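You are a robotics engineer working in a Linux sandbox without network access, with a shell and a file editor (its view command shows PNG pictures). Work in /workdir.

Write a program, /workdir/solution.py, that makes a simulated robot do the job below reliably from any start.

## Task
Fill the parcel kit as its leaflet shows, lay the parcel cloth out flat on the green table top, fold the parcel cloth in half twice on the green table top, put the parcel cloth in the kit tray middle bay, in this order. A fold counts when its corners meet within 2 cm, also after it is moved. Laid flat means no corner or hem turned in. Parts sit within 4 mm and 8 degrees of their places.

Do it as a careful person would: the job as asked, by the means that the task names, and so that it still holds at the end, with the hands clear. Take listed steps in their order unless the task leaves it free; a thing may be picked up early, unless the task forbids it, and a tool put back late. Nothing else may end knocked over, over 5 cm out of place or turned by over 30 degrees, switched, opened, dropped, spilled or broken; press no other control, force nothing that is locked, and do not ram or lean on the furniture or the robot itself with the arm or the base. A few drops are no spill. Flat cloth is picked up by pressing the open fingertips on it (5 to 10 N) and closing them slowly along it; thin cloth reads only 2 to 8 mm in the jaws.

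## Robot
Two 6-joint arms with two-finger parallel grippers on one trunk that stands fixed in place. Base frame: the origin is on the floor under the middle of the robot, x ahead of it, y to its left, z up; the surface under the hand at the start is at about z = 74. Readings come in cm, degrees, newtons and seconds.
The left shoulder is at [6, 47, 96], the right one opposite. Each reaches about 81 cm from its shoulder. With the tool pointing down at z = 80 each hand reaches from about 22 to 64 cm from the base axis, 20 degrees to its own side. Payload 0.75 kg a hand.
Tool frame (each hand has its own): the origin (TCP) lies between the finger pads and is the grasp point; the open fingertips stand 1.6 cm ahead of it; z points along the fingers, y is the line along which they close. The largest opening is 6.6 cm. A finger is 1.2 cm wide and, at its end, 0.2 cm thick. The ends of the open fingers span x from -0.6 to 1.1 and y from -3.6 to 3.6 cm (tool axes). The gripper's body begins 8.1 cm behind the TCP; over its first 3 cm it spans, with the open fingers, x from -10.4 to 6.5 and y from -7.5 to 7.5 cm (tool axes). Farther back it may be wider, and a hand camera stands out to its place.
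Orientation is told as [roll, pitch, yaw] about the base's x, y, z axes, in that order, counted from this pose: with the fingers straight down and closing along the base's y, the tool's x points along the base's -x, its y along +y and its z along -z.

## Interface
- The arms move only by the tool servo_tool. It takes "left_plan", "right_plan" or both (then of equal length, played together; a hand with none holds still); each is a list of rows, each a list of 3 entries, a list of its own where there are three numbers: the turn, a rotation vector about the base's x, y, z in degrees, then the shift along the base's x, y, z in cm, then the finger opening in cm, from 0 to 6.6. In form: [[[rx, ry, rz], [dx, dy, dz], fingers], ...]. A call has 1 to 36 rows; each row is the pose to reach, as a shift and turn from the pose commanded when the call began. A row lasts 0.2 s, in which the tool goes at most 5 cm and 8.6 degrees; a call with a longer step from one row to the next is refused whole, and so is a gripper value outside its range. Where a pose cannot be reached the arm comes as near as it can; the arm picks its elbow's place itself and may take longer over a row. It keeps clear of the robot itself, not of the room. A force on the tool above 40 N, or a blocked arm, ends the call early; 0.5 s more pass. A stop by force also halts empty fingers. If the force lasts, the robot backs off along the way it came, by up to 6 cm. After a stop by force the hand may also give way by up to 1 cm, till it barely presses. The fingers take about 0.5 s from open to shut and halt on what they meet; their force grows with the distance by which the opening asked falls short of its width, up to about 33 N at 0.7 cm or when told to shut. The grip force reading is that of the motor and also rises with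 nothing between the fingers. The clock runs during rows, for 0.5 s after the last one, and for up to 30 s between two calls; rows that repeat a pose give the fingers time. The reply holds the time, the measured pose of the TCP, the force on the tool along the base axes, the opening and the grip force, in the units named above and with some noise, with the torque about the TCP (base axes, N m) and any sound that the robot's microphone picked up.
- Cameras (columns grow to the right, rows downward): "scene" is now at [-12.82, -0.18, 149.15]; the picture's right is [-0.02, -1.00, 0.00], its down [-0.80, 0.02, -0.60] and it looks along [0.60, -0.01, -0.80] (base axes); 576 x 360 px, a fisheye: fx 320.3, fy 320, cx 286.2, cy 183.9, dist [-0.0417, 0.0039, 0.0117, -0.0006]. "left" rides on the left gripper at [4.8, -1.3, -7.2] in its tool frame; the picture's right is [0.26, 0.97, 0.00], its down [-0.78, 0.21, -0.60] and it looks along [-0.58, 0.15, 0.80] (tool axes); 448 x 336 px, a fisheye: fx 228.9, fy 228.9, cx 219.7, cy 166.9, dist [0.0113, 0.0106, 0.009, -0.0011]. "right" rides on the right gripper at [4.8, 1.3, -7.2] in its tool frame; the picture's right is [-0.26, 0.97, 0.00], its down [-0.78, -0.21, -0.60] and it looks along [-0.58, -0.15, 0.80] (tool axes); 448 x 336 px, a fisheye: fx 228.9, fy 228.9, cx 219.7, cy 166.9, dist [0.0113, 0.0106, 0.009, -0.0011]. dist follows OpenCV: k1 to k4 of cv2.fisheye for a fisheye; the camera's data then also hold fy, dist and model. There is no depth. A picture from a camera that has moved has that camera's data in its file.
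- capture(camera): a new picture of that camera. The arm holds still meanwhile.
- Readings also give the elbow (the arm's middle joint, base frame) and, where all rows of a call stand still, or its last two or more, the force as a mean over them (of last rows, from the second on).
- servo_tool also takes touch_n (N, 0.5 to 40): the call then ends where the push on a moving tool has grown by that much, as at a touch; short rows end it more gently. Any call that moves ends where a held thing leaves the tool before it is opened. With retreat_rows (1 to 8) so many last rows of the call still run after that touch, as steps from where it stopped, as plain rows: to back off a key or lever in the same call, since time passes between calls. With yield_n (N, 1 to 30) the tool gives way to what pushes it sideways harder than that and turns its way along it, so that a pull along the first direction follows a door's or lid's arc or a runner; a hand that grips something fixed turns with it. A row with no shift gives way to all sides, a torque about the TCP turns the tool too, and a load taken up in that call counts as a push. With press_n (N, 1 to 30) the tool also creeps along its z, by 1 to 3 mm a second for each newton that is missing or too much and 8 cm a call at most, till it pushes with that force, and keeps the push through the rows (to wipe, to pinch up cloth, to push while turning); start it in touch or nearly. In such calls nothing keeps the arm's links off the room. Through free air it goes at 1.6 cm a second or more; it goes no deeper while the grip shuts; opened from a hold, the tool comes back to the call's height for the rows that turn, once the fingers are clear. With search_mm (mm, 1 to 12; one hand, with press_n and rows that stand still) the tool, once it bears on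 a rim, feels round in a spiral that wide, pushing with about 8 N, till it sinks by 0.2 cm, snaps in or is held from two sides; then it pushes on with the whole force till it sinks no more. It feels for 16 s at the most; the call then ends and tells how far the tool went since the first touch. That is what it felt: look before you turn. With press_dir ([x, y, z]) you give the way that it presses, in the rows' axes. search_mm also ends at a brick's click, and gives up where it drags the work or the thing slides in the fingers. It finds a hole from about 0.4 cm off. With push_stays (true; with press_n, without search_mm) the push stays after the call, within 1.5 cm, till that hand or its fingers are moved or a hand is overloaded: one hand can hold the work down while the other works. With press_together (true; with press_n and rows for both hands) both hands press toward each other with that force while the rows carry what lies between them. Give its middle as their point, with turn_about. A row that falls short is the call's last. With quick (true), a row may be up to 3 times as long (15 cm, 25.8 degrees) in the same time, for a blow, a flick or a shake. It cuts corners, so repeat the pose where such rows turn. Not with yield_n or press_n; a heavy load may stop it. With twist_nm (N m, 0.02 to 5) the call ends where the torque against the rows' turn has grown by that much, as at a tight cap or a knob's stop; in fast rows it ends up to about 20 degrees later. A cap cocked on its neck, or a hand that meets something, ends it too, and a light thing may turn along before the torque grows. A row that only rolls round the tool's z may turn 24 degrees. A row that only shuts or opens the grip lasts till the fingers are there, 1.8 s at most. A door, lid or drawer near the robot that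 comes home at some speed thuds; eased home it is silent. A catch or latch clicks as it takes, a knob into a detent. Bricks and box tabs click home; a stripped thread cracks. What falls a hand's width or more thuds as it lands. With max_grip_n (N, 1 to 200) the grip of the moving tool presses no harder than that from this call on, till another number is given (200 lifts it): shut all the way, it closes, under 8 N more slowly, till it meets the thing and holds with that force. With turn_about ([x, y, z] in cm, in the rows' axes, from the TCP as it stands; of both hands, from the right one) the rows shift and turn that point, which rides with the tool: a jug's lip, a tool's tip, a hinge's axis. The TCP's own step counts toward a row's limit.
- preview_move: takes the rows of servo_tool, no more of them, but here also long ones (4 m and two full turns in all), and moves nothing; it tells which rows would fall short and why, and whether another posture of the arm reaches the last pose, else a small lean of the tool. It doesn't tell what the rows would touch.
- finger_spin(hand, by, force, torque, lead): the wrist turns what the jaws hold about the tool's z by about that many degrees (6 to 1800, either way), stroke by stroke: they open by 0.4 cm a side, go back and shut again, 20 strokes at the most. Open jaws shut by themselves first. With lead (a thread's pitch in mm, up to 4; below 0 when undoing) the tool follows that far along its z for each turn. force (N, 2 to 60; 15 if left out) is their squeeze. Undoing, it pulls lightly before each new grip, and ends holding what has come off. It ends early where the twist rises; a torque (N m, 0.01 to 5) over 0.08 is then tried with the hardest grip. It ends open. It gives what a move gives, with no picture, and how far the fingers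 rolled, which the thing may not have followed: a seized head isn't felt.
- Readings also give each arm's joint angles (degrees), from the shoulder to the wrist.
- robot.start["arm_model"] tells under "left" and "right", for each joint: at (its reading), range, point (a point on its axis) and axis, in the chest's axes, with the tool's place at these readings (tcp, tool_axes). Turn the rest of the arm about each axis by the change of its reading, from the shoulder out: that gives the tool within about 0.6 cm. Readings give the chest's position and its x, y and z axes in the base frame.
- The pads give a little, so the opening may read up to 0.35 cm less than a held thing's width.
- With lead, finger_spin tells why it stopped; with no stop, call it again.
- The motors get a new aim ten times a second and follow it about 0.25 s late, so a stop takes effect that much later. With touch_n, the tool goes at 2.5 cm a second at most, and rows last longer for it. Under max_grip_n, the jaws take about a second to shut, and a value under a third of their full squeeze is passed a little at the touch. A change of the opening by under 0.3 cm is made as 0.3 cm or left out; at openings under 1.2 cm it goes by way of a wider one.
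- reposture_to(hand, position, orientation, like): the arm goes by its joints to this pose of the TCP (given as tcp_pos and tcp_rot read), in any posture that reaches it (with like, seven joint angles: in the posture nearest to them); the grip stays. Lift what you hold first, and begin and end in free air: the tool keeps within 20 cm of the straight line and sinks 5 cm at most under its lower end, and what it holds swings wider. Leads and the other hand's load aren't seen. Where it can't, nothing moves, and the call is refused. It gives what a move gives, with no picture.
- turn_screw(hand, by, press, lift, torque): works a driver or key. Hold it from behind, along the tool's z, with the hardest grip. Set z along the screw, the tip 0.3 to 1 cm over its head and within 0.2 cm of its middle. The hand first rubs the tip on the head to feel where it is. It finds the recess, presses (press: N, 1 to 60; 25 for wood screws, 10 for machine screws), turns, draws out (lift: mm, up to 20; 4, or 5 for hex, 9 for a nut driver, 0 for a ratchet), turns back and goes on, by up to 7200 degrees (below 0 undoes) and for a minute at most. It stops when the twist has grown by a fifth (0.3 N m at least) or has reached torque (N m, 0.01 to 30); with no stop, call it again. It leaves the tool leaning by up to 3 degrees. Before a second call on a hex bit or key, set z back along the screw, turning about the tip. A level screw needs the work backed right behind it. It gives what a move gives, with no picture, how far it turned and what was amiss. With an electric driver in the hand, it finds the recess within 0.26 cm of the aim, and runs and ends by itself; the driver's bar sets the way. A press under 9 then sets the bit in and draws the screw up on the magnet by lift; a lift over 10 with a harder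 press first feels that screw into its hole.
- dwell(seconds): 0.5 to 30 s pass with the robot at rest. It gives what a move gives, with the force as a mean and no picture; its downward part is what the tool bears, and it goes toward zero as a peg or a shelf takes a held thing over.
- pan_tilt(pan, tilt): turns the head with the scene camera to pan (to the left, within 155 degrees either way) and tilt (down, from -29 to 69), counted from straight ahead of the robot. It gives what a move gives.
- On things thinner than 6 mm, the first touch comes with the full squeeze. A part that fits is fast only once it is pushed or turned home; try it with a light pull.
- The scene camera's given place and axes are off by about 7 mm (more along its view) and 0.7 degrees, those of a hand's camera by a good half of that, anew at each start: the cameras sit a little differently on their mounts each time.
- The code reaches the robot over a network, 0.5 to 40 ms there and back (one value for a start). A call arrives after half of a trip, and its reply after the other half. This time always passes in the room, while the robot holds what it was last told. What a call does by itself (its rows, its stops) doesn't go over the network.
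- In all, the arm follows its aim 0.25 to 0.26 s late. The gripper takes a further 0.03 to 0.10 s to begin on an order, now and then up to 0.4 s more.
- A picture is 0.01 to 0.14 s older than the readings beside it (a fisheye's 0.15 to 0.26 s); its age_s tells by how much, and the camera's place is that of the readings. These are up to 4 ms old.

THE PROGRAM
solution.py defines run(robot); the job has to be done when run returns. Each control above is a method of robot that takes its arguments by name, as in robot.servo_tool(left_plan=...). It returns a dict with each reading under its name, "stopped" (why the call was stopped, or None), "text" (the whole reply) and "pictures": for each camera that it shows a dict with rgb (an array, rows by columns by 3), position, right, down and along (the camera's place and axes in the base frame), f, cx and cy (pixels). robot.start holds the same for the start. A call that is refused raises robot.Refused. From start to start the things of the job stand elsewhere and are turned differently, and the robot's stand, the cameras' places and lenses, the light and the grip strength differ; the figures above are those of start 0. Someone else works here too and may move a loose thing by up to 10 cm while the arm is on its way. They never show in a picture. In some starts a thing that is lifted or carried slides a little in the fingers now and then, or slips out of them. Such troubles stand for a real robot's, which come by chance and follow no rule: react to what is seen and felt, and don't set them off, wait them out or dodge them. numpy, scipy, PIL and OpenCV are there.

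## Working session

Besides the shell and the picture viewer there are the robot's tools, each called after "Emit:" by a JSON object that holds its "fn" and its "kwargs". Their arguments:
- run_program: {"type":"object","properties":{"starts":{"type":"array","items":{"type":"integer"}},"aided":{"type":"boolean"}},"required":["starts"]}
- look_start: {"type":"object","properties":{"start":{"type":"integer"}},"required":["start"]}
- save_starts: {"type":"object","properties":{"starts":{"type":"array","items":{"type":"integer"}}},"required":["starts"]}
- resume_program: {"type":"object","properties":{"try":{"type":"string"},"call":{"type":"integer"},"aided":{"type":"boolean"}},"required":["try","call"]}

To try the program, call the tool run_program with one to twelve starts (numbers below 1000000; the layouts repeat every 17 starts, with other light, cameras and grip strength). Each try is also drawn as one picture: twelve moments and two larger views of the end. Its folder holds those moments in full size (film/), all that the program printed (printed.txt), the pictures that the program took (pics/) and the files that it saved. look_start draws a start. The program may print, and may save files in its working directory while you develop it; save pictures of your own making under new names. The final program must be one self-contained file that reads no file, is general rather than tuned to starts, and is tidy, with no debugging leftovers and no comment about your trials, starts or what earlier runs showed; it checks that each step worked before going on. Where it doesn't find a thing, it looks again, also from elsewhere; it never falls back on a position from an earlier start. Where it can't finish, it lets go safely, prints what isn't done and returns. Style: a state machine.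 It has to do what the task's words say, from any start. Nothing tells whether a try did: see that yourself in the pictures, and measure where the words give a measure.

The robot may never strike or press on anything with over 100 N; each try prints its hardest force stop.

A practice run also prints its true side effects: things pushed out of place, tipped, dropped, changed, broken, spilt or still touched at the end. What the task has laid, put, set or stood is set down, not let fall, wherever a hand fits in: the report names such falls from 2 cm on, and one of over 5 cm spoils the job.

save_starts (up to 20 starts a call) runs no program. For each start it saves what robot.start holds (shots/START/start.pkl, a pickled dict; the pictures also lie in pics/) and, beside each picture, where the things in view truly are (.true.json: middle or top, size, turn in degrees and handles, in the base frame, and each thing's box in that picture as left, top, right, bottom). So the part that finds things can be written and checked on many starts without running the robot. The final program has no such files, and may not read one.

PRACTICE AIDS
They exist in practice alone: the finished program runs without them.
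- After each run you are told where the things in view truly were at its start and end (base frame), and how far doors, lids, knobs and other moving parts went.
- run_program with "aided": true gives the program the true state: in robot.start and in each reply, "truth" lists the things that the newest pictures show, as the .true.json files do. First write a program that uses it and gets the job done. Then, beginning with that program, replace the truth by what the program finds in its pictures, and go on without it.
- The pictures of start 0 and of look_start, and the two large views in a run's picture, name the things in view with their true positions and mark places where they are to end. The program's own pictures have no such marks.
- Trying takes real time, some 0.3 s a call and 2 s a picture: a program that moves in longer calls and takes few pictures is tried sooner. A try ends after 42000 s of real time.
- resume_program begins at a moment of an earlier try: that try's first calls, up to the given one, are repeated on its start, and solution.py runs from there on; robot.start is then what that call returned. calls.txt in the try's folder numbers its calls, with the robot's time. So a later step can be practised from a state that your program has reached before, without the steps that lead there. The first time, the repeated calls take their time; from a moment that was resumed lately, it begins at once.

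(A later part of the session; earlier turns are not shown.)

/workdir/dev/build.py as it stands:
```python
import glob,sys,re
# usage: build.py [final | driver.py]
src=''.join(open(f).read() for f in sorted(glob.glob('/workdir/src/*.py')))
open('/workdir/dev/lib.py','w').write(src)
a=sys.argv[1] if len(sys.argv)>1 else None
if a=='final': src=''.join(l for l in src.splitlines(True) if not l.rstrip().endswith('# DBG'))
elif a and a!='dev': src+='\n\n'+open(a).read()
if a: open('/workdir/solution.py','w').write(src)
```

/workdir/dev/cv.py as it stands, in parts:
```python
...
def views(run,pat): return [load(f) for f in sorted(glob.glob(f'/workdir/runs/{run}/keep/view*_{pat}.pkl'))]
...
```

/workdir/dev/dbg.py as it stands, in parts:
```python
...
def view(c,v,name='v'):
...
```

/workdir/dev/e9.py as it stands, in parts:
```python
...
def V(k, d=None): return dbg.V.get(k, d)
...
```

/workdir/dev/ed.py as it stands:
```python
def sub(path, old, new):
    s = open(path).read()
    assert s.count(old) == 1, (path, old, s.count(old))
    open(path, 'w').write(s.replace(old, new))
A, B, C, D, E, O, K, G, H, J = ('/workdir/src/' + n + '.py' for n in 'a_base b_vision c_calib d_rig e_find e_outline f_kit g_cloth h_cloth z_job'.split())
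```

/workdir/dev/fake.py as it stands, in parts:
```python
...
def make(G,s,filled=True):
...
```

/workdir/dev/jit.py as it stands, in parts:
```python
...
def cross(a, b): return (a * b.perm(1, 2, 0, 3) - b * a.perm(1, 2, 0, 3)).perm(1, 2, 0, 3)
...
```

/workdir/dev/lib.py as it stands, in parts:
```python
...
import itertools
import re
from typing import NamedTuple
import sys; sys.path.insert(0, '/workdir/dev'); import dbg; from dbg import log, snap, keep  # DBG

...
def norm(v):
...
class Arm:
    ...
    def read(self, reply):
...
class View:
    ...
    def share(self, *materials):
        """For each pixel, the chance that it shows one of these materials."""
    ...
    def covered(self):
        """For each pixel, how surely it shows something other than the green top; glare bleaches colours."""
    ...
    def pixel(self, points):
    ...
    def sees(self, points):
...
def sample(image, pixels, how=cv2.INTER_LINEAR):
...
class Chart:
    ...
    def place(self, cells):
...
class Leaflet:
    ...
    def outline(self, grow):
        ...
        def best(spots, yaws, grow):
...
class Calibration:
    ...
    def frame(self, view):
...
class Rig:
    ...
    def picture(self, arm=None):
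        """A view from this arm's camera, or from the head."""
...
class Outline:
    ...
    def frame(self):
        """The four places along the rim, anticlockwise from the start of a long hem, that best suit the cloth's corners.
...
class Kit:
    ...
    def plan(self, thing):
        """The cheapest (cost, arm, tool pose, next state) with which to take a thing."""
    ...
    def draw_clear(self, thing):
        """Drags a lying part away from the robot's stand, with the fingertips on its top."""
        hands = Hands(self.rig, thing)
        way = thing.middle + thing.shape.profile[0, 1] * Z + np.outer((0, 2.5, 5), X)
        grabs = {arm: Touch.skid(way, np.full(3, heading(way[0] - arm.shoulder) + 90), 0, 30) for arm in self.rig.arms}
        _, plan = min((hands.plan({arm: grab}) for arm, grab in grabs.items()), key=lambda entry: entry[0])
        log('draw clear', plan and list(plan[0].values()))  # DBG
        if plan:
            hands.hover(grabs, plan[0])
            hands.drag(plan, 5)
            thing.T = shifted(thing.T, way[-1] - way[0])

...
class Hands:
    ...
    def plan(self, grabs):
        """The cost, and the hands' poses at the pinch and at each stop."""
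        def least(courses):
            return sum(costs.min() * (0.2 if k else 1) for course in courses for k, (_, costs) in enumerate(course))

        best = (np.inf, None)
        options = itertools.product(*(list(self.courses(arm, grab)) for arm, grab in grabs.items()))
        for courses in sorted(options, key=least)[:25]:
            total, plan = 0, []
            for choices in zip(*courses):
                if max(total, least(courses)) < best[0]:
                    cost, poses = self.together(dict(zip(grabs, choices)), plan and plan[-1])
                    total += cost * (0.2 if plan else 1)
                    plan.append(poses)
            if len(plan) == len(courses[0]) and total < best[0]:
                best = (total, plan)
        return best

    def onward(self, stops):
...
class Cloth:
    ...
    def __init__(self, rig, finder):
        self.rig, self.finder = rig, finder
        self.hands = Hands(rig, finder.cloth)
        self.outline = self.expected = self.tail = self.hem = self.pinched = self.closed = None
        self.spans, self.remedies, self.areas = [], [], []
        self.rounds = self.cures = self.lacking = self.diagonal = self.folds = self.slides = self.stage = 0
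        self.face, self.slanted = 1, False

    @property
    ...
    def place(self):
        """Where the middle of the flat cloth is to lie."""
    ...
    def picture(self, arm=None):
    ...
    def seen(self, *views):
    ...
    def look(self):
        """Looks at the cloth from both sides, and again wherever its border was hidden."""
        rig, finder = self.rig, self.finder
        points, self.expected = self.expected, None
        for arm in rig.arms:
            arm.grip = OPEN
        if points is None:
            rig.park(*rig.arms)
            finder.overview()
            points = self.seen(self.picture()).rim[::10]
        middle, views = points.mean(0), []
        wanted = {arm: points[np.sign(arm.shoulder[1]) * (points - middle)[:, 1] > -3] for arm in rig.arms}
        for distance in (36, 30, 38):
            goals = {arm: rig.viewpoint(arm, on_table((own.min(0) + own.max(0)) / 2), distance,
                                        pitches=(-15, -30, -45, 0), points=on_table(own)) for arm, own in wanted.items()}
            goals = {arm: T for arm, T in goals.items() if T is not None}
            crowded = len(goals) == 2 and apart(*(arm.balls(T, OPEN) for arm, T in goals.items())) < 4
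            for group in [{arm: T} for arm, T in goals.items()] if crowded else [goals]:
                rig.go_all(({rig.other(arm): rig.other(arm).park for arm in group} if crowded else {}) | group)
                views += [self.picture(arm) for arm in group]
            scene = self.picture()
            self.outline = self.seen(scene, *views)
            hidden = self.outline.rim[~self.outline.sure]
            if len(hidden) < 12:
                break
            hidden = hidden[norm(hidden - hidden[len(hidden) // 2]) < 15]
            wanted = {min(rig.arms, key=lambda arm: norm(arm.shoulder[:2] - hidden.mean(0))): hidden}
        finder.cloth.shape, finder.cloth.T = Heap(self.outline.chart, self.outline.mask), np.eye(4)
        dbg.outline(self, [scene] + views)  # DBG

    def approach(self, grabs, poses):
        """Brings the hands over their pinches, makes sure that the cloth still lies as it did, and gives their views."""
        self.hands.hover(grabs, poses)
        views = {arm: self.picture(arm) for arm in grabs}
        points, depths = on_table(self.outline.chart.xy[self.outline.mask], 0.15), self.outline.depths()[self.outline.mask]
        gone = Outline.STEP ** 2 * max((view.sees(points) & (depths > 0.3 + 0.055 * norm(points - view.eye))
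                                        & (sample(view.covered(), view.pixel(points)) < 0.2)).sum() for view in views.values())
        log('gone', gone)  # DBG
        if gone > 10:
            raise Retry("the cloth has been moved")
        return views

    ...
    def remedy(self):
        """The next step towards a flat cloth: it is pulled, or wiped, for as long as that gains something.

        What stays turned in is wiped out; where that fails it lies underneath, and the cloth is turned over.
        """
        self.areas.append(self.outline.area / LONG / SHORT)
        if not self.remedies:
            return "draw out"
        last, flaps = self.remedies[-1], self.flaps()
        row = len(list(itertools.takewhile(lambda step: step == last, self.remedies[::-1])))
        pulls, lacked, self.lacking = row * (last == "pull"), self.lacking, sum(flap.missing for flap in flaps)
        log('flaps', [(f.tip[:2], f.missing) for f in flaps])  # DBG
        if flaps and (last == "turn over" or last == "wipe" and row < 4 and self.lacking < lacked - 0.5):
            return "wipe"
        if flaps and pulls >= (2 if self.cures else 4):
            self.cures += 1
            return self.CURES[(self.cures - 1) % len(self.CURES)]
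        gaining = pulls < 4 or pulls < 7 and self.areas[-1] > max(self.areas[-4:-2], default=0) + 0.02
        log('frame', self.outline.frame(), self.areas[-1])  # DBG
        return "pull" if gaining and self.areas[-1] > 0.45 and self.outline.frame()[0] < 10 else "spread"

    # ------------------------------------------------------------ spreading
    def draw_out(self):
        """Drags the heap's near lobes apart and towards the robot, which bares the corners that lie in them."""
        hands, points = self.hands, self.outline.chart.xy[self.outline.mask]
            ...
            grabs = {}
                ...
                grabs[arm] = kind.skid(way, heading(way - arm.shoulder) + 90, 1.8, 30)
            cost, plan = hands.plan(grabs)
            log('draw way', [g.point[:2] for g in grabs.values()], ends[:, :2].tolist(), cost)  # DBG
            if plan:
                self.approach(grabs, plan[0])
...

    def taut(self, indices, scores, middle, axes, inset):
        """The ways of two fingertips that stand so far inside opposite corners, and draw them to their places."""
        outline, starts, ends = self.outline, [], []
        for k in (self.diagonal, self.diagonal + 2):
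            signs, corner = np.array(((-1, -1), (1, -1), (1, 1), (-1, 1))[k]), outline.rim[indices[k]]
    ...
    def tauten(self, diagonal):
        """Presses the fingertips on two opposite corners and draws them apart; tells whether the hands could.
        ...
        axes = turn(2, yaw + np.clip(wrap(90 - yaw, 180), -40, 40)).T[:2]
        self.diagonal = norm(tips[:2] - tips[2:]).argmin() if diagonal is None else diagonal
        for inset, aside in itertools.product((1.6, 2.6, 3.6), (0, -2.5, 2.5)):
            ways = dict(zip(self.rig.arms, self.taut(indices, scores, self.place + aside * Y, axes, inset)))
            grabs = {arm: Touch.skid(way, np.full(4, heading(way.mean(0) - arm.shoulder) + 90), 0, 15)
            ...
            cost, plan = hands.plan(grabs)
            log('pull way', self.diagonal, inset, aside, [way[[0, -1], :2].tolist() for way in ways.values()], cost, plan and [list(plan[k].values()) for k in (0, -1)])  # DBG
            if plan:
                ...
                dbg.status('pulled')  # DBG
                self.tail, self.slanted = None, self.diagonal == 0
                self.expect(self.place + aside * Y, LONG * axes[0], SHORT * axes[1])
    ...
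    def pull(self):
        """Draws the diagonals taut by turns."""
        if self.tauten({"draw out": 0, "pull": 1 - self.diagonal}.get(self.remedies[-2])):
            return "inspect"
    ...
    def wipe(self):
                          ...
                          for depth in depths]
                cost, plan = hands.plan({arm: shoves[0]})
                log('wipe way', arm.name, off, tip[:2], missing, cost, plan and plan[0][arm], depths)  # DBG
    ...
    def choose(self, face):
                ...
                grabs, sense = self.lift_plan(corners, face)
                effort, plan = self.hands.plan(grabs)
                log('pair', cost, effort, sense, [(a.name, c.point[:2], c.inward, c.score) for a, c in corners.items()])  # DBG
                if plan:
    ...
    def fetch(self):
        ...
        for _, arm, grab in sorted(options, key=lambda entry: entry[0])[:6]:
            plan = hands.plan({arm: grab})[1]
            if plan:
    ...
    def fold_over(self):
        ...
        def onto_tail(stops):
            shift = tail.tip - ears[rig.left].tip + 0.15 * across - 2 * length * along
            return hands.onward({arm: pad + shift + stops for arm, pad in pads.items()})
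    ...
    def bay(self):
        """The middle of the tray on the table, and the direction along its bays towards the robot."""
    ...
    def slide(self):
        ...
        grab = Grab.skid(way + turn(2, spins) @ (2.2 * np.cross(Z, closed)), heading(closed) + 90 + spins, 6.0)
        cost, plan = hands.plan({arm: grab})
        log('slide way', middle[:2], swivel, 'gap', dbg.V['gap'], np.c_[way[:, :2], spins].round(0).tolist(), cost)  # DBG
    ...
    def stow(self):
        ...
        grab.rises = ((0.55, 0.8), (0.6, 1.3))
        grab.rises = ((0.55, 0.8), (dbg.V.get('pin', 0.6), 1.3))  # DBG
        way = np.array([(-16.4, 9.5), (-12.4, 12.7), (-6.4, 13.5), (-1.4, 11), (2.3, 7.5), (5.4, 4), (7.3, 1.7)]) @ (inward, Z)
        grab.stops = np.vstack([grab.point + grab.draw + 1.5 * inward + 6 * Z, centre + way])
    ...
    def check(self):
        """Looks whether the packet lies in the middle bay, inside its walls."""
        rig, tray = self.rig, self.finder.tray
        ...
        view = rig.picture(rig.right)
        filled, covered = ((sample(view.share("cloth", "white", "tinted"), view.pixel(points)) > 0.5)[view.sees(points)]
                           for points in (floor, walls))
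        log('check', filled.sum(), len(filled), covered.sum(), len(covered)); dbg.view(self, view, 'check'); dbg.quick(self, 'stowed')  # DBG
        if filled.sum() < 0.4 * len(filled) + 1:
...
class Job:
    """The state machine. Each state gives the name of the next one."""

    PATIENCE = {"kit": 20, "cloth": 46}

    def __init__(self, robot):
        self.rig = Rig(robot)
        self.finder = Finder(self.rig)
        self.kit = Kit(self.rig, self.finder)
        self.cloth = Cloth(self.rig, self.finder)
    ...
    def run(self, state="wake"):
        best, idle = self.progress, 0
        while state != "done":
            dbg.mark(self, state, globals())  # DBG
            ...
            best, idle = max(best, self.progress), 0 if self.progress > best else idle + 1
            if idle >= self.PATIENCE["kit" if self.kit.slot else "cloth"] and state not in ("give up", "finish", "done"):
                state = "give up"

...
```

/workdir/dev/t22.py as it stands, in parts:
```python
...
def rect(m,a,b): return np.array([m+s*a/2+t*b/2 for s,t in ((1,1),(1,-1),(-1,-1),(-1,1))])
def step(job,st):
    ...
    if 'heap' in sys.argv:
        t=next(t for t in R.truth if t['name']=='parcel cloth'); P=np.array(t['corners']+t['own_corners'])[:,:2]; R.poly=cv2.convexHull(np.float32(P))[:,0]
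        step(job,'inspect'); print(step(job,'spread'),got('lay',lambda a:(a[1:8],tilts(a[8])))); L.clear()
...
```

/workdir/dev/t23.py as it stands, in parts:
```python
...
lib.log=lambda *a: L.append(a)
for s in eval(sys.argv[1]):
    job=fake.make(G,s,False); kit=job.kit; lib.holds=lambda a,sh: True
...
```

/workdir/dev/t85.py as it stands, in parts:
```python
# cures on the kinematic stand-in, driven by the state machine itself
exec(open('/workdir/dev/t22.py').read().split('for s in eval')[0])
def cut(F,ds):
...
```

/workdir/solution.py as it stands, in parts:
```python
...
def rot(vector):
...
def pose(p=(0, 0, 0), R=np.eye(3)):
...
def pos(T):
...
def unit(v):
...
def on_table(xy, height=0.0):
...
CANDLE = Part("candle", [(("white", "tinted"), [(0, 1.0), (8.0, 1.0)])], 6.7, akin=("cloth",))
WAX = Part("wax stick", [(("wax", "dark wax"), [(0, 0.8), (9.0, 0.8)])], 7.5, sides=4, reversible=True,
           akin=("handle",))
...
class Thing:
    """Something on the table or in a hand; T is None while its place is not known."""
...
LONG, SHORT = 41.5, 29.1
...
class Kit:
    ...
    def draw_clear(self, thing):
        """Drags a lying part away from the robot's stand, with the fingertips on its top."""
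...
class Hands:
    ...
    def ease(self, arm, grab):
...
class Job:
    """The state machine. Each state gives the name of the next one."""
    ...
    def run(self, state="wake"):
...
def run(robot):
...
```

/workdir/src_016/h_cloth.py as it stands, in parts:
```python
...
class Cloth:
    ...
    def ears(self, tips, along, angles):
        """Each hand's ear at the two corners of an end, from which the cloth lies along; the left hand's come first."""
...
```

View /workdir/pics/a.png

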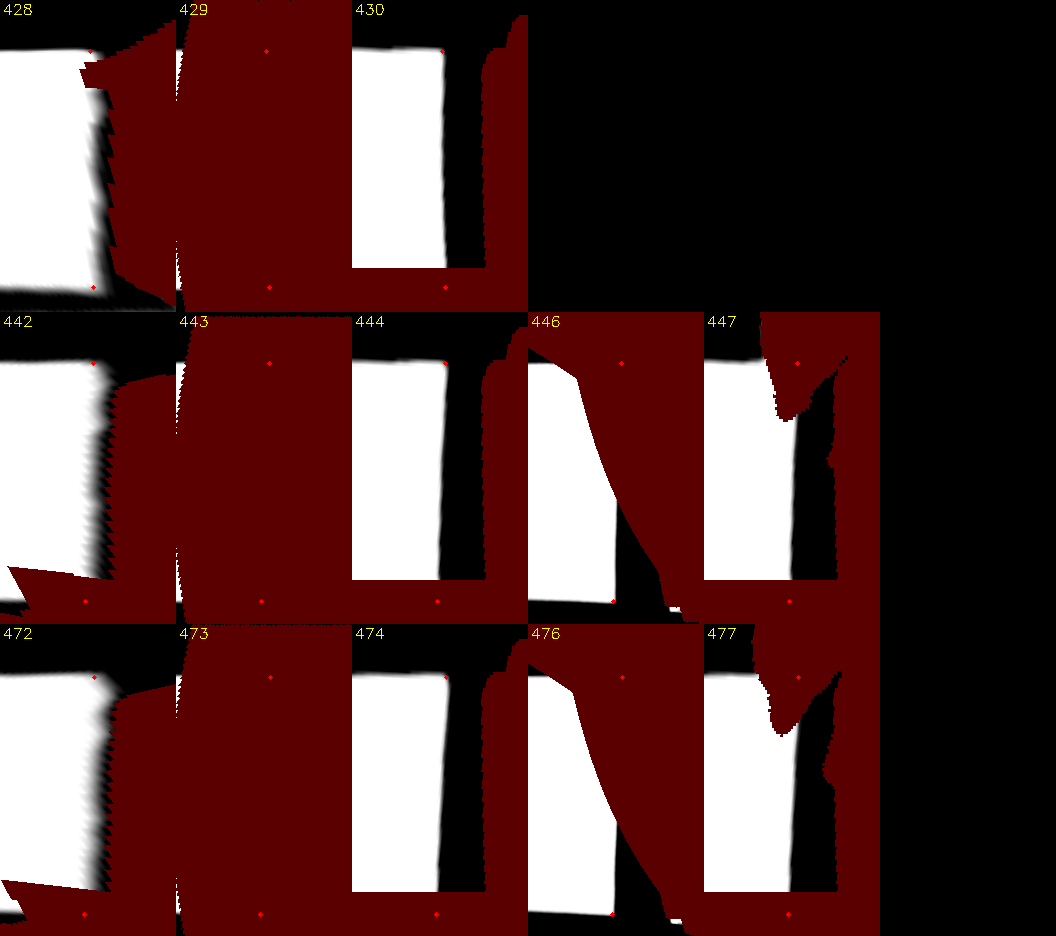

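```bash
cd /workdir/dev; cat > p2.py <<'E'
from ed import *
sub(H,'''            scene = self.picture()
            self.outline = self.seen(scene, *views)
''','''            views.append(self.picture())
            self.outline = self.seen(*views)
''')
sub(H,"dbg.outline(self, [scene] + views)","dbg.outline(self, views[-1:] + views[:-1])")
sub(H,"self.hem = self.pinched = self.closed = None","self.hem = self.pinched = self.closed = self.doubted = None")
sub(H,'''        self.rounds = self.cures = self.lacking = self.diagonal = self.folds = self.slides = self.stage = 0
        self.face, self.slanted = 1, False
''','''        self.rounds = self.cures = self.lacking = self.folds = self.slides = self.stage = 0
        self.face, self.diagonal, self.slanted = 1, 1, False
''')
sub(H,'''        """Brings the hands over their pinches, makes sure that the cloth still lies as it did, and gives their views."""
''','''        """Brings the hands over their pinches, makes sure that the cloth still lies as it did, and gives their views.

        A raised hem may make it seem moved; that is taken to be so if the look after such a doubt found it in place.
        """
''')
sub(H,'''        if gone > 10:
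            raise Retry''','''        doubted, self.doubted = self.doubted, None
        if gone > 10 and (doubted is None or norm(doubted - self.outline.middle) > 1.5):
            self.doubted = self.outline.middle
            raise Retry''')
sub(H,'''        if flaps and pulls >= (2 if self.cures else 4):
            self.cures += 1
            return self.CURES[(self.cures - 1) % len(self.CURES)]
        gaining = pulls < 4 or pulls < 7 and self.areas[-1] > max(self.areas[-4:-2], default=0) + 0.02
        log('frame', self.outline.frame(), self.areas[-1])  # DBG
        return "pull" if gaining and self.areas[-1] > 0.45 and self.outline.frame()[0] < 10 else "spread"
''','''        cure, unwiped = self.CURES[self.cures % len(self.CURES)], last == "wipe" and row == 1 and self.lacking > 1.3
        if flaps and (pulls >= (2 if self.cures else 4) or cure == "turn over" and unwiped):
            self.cures += 1
            return cure
        area = self.areas[-1]
        gaining = pulls < 4 or area > max(self.areas[-4:-2], default=0) + 0.02
        log('frame', self.outline.frame(), area)  # DBG
        return "pull" if pulls < 7 and (area > 0.88 or gaining and area > 0.45 and self.outline.frame()[0] < 10) else "spread"
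''')
sub(H,"def taut(self, indices, scores, middle, axes, inset):","def taut(self, diagonal, indices, scores, middle, axes, inset):")
sub(H,"for k in (self.diagonal, self.diagonal + 2):","for k in (diagonal, diagonal + 2):")
sub(H,"        self.diagonal = norm(tips[:2] - tips[2:]).argmin() if","        diagonal = norm(tips[:2] - tips[2:]).argmin() if")
sub(H,"self.taut(indices, scores,","self.taut(diagonal, indices, scores,")
sub(H,"log('pull way', self.diagonal,","log('pull way', diagonal,")
sub(H,"self.tail, self.slanted = None, self.diagonal == 0","self.tail, self.diagonal, self.slanted = None, diagonal, diagonal == 0")
sub(H,'''self.tauten({"draw out": 0, "pull": 1 - self.diagonal}.get(self.remedies[-2])):''','''self.tauten(1 - self.diagonal if self.remedies[-2] in ("draw out", "pull") else None):''')
sub(H,"shift = tail.tip - ears[rig.left].tip + 0.15 * across - 2 * length * along","shift = tail.tip - ears[rig.left].tip - 0.1 * across - (2 * length + 0.3) * along")
# values that only the logs read
s=open(H).read()
s=s.replace("cost, plan = hands.plan(grabs)\n","plan = hands.plan(grabs)\n").replace("cost, plan = hands.plan({arm: shoves[0]})","plan = hands.plan({arm: shoves[0]})").replace("cost, plan = hands.plan({arm: grab})","plan = hands.plan({arm: grab})")
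s=s.replace("effort, plan = self.hands.plan(grabs)","plan = self.hands.plan(grabs)").replace("hands.plan({arm: grab})[1]","hands.plan({arm: grab})").replace("log('pair', cost, effort,","log('pair', cost, 0,")
import re
s=''.join(re.sub(r'\bcost\b','0',l) if l.rstrip().endswith('# DBG') and "'pair'" not in l else l for l in s.splitlines(True))
open(H,'w').write(s)
sub(G,'''        """The cost, and the hands' poses at the pinch and at each stop."""''','''        """The hands' cheapest poses at the pinch and at each stop; None if there are none."""''')
sub(G,"                best = (total, plan)\n        return best\n","                best = (total, plan)\n        return best[1]\n")
sub(H,'''        filled, covered = ((sample(view.share("cloth", "white", "tinted"), view.pixel(points)) > 0.5)[view.sees(points)]
                           for points in (floor, walls))
        log('check', filled.sum(), len(filled), covered.sum(), len(covered));''','''        filled = (sample(view.share("cloth", "white", "tinted"), view.pixel(floor)) > 0.5)[view.sees(floor)]
        log('check', filled.sum(), len(filled));''')
sub(H,'"""Looks whether the packet lies in the middle bay, inside its walls."""','"""Looks whether the packet lies in the middle bay."""')
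sub(H,'''        grab.rises = ((0.55, 0.8), (dbg.V.get('pin', 0.6), 1.3))  # DBG
''','')
sub(A,"import re\n","import re\nimport time\n")
sub(J,'''    """The state machine. Each state gives the name of the next one."""

    PATIENCE = {"kit": 20, "cloth": 46}
''','''    """The state machine. Each state gives the name of the next one.

    It gives up after so many states without progress, or after so many seconds of real time.
    """

    PATIENCE = {"kit": 20, "cloth": 46}
    SECONDS = 10500
''')
sub(J,"        best, idle = self.progress, 0\n        while","        best, idle, end = self.progress, 0, time.time() + self.SECONDS\n        while")
sub(J,'''            if idle >= self.PATIENCE["kit" if self.kit.slot else "cloth"] and state not in ("give up", "finish", "done"):
''','''            tired = idle >= self.PATIENCE["kit" if self.kit.slot else "cloth"] or time.time() > end
            if tired and state not in ("square", "check", "give up", "finish", "done"):
''')
E
python3 p2.py; grep -n "\.plan(" ../src/*.py | cut -c1-140; grep -n "\btime\b" ../src/*.py | grep -v '"""\|DBG' | cut -c1-150; python3 build.py dev; (python3 t59.py "[0]" heap fold > /tmp/a.txt 2>&1 & python3 t85.py "[9]" > /tmp/b.txt 2>&1; wait); cat /tmp/a.txt /tmp/b.txt | cut -c1-250
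```

```text
../src/f_kit.py:231:            plan = self.plan(thing)
../src/f_kit.py:244:        _, plan = min((hands.plan({arm: grab}) for arm, grab in grabs.items()), key=lambda entry: entry[0])
../src/h_cloth.py:181:            plan = hands.plan(grabs)
../src/h_cloth.py:219:            plan = hands.plan(grabs)
../src/h_cloth.py:269:                plan = hands.plan({arm: shoves[0]})
../src/h_cloth.py:338:                plan = self.hands.plan(grabs)
../src/h_cloth.py:413:            plan = hands.plan({arm: grab})
../src/h_cloth.py:474:            plan = hands.plan(grabs)
../src/h_cloth.py:515:            plan = hands.plan(grabs)
../src/h_cloth.py:598:        plan = hands.plan({arm: grab})
../src/h_cloth.py:625:        plan = hands.plan({arm: grab})
../src/a_base.py:9:import time
../src/z_job.py:6:    It gives up after so many states without progress, or after so many seconds of real time.
../src/z_job.py:168:        best, idle, end = self.progress, 0, time.time() + self.SECONDS
../src/z_job.py:178:            tired = idle >= self.PATIENCE["kit" if self.kit.slot else "cloth"] or time.time() > end
== 0 front 17.9 board 52.2 wall -17.4 leaflet end [52.37 13.9 ] place [34.79  9.3 ]
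the cloth is not flat yet: a side is 18.0 cm off its length
draw out>inspect 8cpu 18s (0)
the cloth is not flat yet: a side is 7.8 cm off its length
  inspect>pull 1cpu 4s pull>inspect 3cpu 16s ((0 1.60 0 0 ((0 24) (24 12))))
the cloth is not flat yet: a side is 3.8 cm off its length
  inspect>pull 1cpu 7s pull>inspect 3cpu 16s ((1 1.60 0 0 ((12 24) (12 24))))
  inspect>fold 1cpu 7s fold>inspect 1cpu 29s (([29.5 13.5] 0)) fold over>inspect 3cpu 67s ((7.10 0 (28 3))) (([42.01  6.37] (8)) ([30.68  6.35] (4)))
    stow>slide 0 slide>inspect 1cpu 26s (([36.05 -1.05] 3.31 0)) (12 20 24 24 20 12 8) stow>square 1cpu 34s ((16.38 -0.05 -0.03)) ((0 (5 0))) square>check 0cpu 12s ((0 0 0)) check>RETRY 
== 9 front 22.0 board 58.3 wall -27.4 place [39.55  9.3 ]
the cloth is not flat yet: a corner is turned in
  inspect>wipe 1cpu 6s ((([54.2  30.05] 2.22))) wipe>inspect 0cpu 31s (((left 0 [54.2  30.05] 2.22) (2) [7.28 5.5 ])) (True True)
the cloth is not flat yet: a corner is turned in
  inspect>turn over 1cpu 6s ((([54.22 30.06] 2.25))) turn over>inspect 3cpu 38s () ()
the cloth is not flat yet: a corner is turned in
  inspect>wipe 1cpu 6s ((([54.24 30.01] 2.23))) wipe>inspect 0cpu 31s () (((left 0 [54.24 30.01] 2.23) (8) [7.29 5.5 ]))
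the cloth is not flat yet: a corner is turned in
  inspect>pull 2cpu 8s ((([54.21 30.07] 2.25))) pull>inspect 3cpu 15s ((1 1.60 (((51.50 27.20) (53.02 28.45)) ((26.50 -9.80) (26.08 -10.60))))) () ()
  middle [39.55  9.3  74.  ] None [1. 0. 0.] -1
Traceback (most recent call last):
  File "/workdir/dev/t85.py", line 19, in <module>
    R.poly=cut(rect(m+1.5*c.tail,(SHORT-3)*X,LONG*Y),(1.5,1.5,0,2.2)); both(job,ww,w,pw)
                      ~~~^~~~~~~
TypeError: unsupported operand type(s) for *: 'float' and 'NoneType'
```

```bash
cd /workdir/dev; sed -n 225,262p ../src/f_kit.py
```

```text
                yield thing
        yield from sorted((t for t in loose if t not in wanted), key=lambda t: t.distance(wanted[0].middle))[:3]

    def choose(self):
        """The thing to take next, and its plan."""
        for thing in self.options():
            plan = self.plan(thing)
            log('plan', thing.shape.name, thing.T, plan[0], plan[1] and plan[1].name, plan[2:])  # DBG
            if plan[1]:
                return thing, plan
        raise Retry(f"no hand can get at the {self.slot.shape.name}")

    # ------------------------------------------------------------ taking

    def draw_clear(self, thing):
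        """Drags a lying part away from the robot's stand, with the fingertips on its top."""
        hands = Hands(self.rig, thing)
        way = thing.middle + thing.shape.profile[0, 1] * Z + np.outer((0, 2.5, 5), X)
        grabs = {arm: Touch.skid(way, np.full(3, heading(way[0] - arm.shoulder) + 90), 0, 30) for arm in self.rig.arms}
        _, plan = min((hands.plan({arm: grab}) for arm, grab in grabs.items()), key=lambda entry: entry[0])
        log('draw clear', plan and list(plan[0].values()))  # DBG
        if plan:
            hands.hover(grabs, plan[0])
            hands.drag(plan, 5)
            thing.T = shifted(thing.T, way[-1] - way[0])

    def spot(self, arm, thing):
        """Measures with this hand's camera where a thing on the table is now."""
        finder, view = self.finder, self.rig.picture(arm)
        before = thing.T  # DBG
        if not (finder.track(thing, [view]) if isinstance(thing.shape, Part) else finder.find_block(thing, view)):
            snap('lost', view, [(thing.shape, before)])  # DBG
            finder.lose(thing)
            raise Retry(f"the {thing.shape.name} is not where it was")
        log('spot', thing.shape.name, thing.T, pos(thing.T) - pos(before), dbg.truth(thing)); snap('spot', view, [(thing.shape, thing.T)])  # DBG
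        finder.refresh(view)

    def take(self):
```

```bash
cd /workdir/dev; python3 - <<'E'
from ed import *
sub(K,'''        _, plan = min((hands.plan({arm: grab}) for arm, grab in grabs.items()), key=lambda entry: entry[0])
''','''        arms = sorted(grabs, key=lambda arm: hands.ease(arm, grabs[arm]))
        plan = next(filter(None, (hands.plan({arm: grabs[arm]}) for arm in arms)), None)
''')
E
python3 build.py final; cat > t94.py <<'E'
# every cloth state of the final build on the kinematic stand-in (needs no logs)
exec(open('/workdir/dev/t22.py').read().split('for s in eval')[0])
def cut(F,ds):
    P=[]
    for k,d in enumerate(ds): P+=[F[k]+1.41*d*unit(F[k-1]-F[k]),F[k]+1.41*d*unit(F[k-3]-F[k])] if d else [F[k]]
    return np.array(P)
def both(job):
    a=step(job,'inspect'); n=a.split('>')[1].rsplit(' ',2)[0]; b=step(job,n); print('  ',a,b,flush=True); return b.split('>')[1].rsplit(' ',2)[0]
s=int(sys.argv[1]); job=fake.make(G,s); R=job.rig.robot; c=job.cloth; c.hands.stretch=lambda p:36.8
w=Thing(next(t.shape for t in job.finder.parts if t.shape.name=='wax stick'),pose((21,0,74.8),rot(90*X))); t0=R.t; job.kit.draw_clear(w); print('draw clear',pos(w.T),R.t-t0)
t=next(t for t in R.truth if t['name']=='parcel cloth'); R.poly=cv2.convexHull(np.float32(np.array(t['corners']+t['own_corners'])[:,:2]))[:,0]
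both(job); F=rect(c.place,SHORT*X,LONG*Y); R.poly=cut(F,(2.2,0,0,0))
print(step(job,'inspect')); keep=R.poly; R.poly=keep+6*Y; print(step(job,'pull'),step(job,'regain')); R.poly=keep; print(step(job,'inspect')); R.poly=keep+6*Y; print(step(job,'pull'),c.diagonal); R.poly=keep
for k in range(7): both(job)
print(c.remedies, step(job,'spread'), step(job,'inspect'), step(job,'fetch'), step(job,'regain')); R.poly=F
while c.folds==0: both(job)
R.poly=rect(on_table(c.expected.mean(0)),15*X,42*Y); both(job)
for k in range(3):
    m=c.expected; a=c.closed; R.poly=rect(on_table((m.min(0)+m.max(0))/2),21*a,15.6*np.cross(Z,a)); n=both(job)
    if n=='square': break
print(step(job,'square'),step(job,'check'))
Job.SECONDS=0; R.poly=F; c.folds=0; job.run('inspect'); print('ended')
E
(python3 t94.py 0 > /tmp/a.txt 2>&1 & python3 t94.py 9 > /tmp/b.txt 2>&1; wait); cat /tmp/a.txt /tmp/b.txt | grep -v "^the cloth is not flat"| cut -c1-250; python3 t23.py "[10]" | cut -c1-300; python3 undef.py | grep -v "unused local"; grep -n "dbg\|DBG\| log(\|snap(" ../solution.py
```

```text
draw clear [26.   0.  74.8] 15.2
   inspect>draw out 3cpu 14s draw out>inspect 9cpu 18s
inspect>pull 2cpu 7s
pull>RETRY the cloth has been moved 4cpu 4s regain>inspect 0cpu 8s
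inspect>pull 2cpu 14s
pull>inspect 4cpu 15s 0
   inspect>pull 2cpu 7s pull>inspect 4cpu 16s
   inspect>pull 2cpu 7s pull>inspect 4cpu 15s
   inspect>wipe 2cpu 7s wipe>inspect 1cpu 31s
   inspect>turn over 2cpu 9s turn over>inspect 3cpu 38s
   inspect>wipe 2cpu 5s wipe>inspect 1cpu 31s
   inspect>pull 2cpu 9s pull>inspect 4cpu 16s
   inspect>pull 2cpu 7s pull>inspect 4cpu 15s
['draw out', 'pull', 'pull', 'pull', 'pull', 'wipe', 'turn over', 'wipe', 'pull', 'pull', 'wipe'] spread>inspect 3cpu 36s inspect>wipe 2cpu 8s fetch>inspect 2cpu 21s regain>inspect 0cpu 3s
   inspect>slant 2cpu 14s slant>inspect 4cpu 15s
   inspect>fold 2cpu 7s fold>inspect 1cpu 28s
   inspect>fold over 1cpu 3s fold over>inspect 3cpu 67s
   inspect>stow 1cpu 3s stow>slide 0cpu 0s
Traceback (most recent call last):
  File "/workdir/dev/t94.py", line 19, in <module>
    m=c.expected; a=c.closed; R.poly=rect(on_table((m.min(0)+m.max(0))/2),21*a,15.6*np.cross(Z,a)); n=both(job)
                                                    ^^^^^
AttributeError: 'NoneType' object has no attribute 'min'
draw clear [26.   0.  74.8] 15.2
   inspect>draw out 1cpu 11s draw out>inspect 10cpu 19s
inspect>pull 1cpu 4s
pull>RETRY the cloth has been moved 4cpu 4s regain>inspect 0cpu 8s
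inspect>pull 1cpu 11s
pull>inspect 4cpu 15s 0
   inspect>pull 1cpu 5s pull>inspect 5cpu 16s
   inspect>pull 1cpu 5s pull>inspect 4cpu 17s
   inspect>wipe 1cpu 5s wipe>inspect 1cpu 31s
   inspect>turn over 1cpu 6s turn over>inspect 3cpu 38s
   inspect>wipe 1cpu 6s wipe>inspect 1cpu 31s
   inspect>pull 2cpu 8s pull>inspect 5cpu 15s
   inspect>pull 1cpu 6s pull>inspect 4cpu 17s
['draw out', 'pull', 'pull', 'pull', 'pull', 'wipe', 'turn over', 'wipe', 'pull', 'pull', 'wipe'] spread>inspect 4cpu 36s inspect>wipe 1cpu 5s fetch>inspect 2cpu 21s regain>inspect 0cpu 3s
   inspect>slant 1cpu 15s slant>inspect 4cpu 15s
   inspect>fold 1cpu 5s fold>inspect 1cpu 28s
   inspect>fold over 1cpu 3s fold over>inspect 3cpu 67s
   inspect>stow 1cpu 3s stow>slide 0cpu 0s
Traceback (most recent call last):
  File "/workdir/dev/t94.py", line 19, in <module>
    m=c.expected; a=c.closed; R.poly=rect(on_table((m.min(0)+m.max(0))/2),21*a,15.6*np.cross(Z,a)); n=both(job)
                                                    ^^^^^
AttributeError: 'NoneType' object has no attribute 'min'
10 ['take 1', 'pass on 1', 'seat 1', 'take 1', 'pass on 1', 'seat 1', 'take 0', 'seat 0', 'take 0', 'seat 0', 'take 1', 'seat 0', 'take 1', 'seat 0', 'take 1', 'seat 0', 'take 0', 'seat 0', 'take 3', 'set down 0', 'take 0', 'seat 0', 'take 5', 'RETRY the spot for the wax stick is not bare((track wax
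undefined self top 972
once only []
never read set()
self.x unknown set()
```

```bash
cd /workdir/dev; python3 - <<'E'
s=open('t94.py').read()
s=s.replace("    if n=='square': break\n","    if n=='square': break\n    print(step(job,n))\n").replace("for k in range(7): both(job)","for k in range(0): both(job)")
open('t94.py','w').write(s)
E
(python3 t94.py 0 > /tmp/a.txt 2>&1 & python3 t94.py 4 > /tmp/b.txt 2>&1; wait); tail -n 9 /tmp/a.txt /tmp/b.txt | cut -c1-250; cp -r ../src ../src_034; cp ../solution.py ../final_034.py; md5sum ../solution.py; grep -n "#" ../solution.py | grep -v "# ---" | head; ls ../runs | sed 's/.*start//' | sort -n | uniq | tail -15 | tr '\n' ' '
```

```text
==> /tmp/a.txt <==
   inspect>slant 2cpu 14s slant>inspect 3cpu 15s
   inspect>fold 2cpu 7s fold>inspect 1cpu 28s
   inspect>fold over 1cpu 3s fold over>inspect 3cpu 67s
   inspect>stow 1cpu 3s stow>slide 0cpu 0s
slide>inspect 1cpu 26s
   inspect>stow 1cpu 8s stow>square 1cpu 34s
square>check 0cpu 12s check>RETRY the packet is not in the middle bay 0cpu 5s
Not done: its first fold is not made; its second fold is not made; it is not in the middle bay
ended

==> /tmp/b.txt <==
   inspect>slant 1cpu 15s slant>inspect 4cpu 17s
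   inspect>fold 1cpu 5s fold>inspect 1cpu 29s
   inspect>fold over 1cpu 3s fold over>inspect 2cpu 69s
   inspect>stow 1cpu 3s stow>slide 0cpu 0s
slide>inspect 1cpu 29s
   inspect>stow 1cpu 2s stow>square 1cpu 30s
square>check 0cpu 12s check>RETRY the packet is not in the middle bay 0cpu 4s
Not done: its first fold is not made; its second fold is not made; it is not in the middle bay
ended
2eed02e5ee4506f3033296cc2848775e  ../solution.py
171:        # Per joint: friction's dead band, sag per N m of weight, and what else it trails by just here.
328:# Each material runs from a lit to a shaded end in (log R/G, log G/B, log G), all taken
329:# relative to the table top in the same picture; the last number is its spread in colour.
185 196 199 204 206 208 210 212 213 214 215 216 217 219 220 
```

```bash
cd /workdir/dev; python3 -c "
from ed import *
sub(J,'SECONDS = 10500','SECONDS = 9700')"; python3 build.py final; cp ../src/z_job.py ../src_034/; cp ../solution.py ../final_034.py; python3 -c "
exec(compile(open('/workdir/solution.py').read(),'s','exec')); print(Job.SECONDS, run)"
```

```text
9700 <function run at 0x7fe8d8d69ee0>
```

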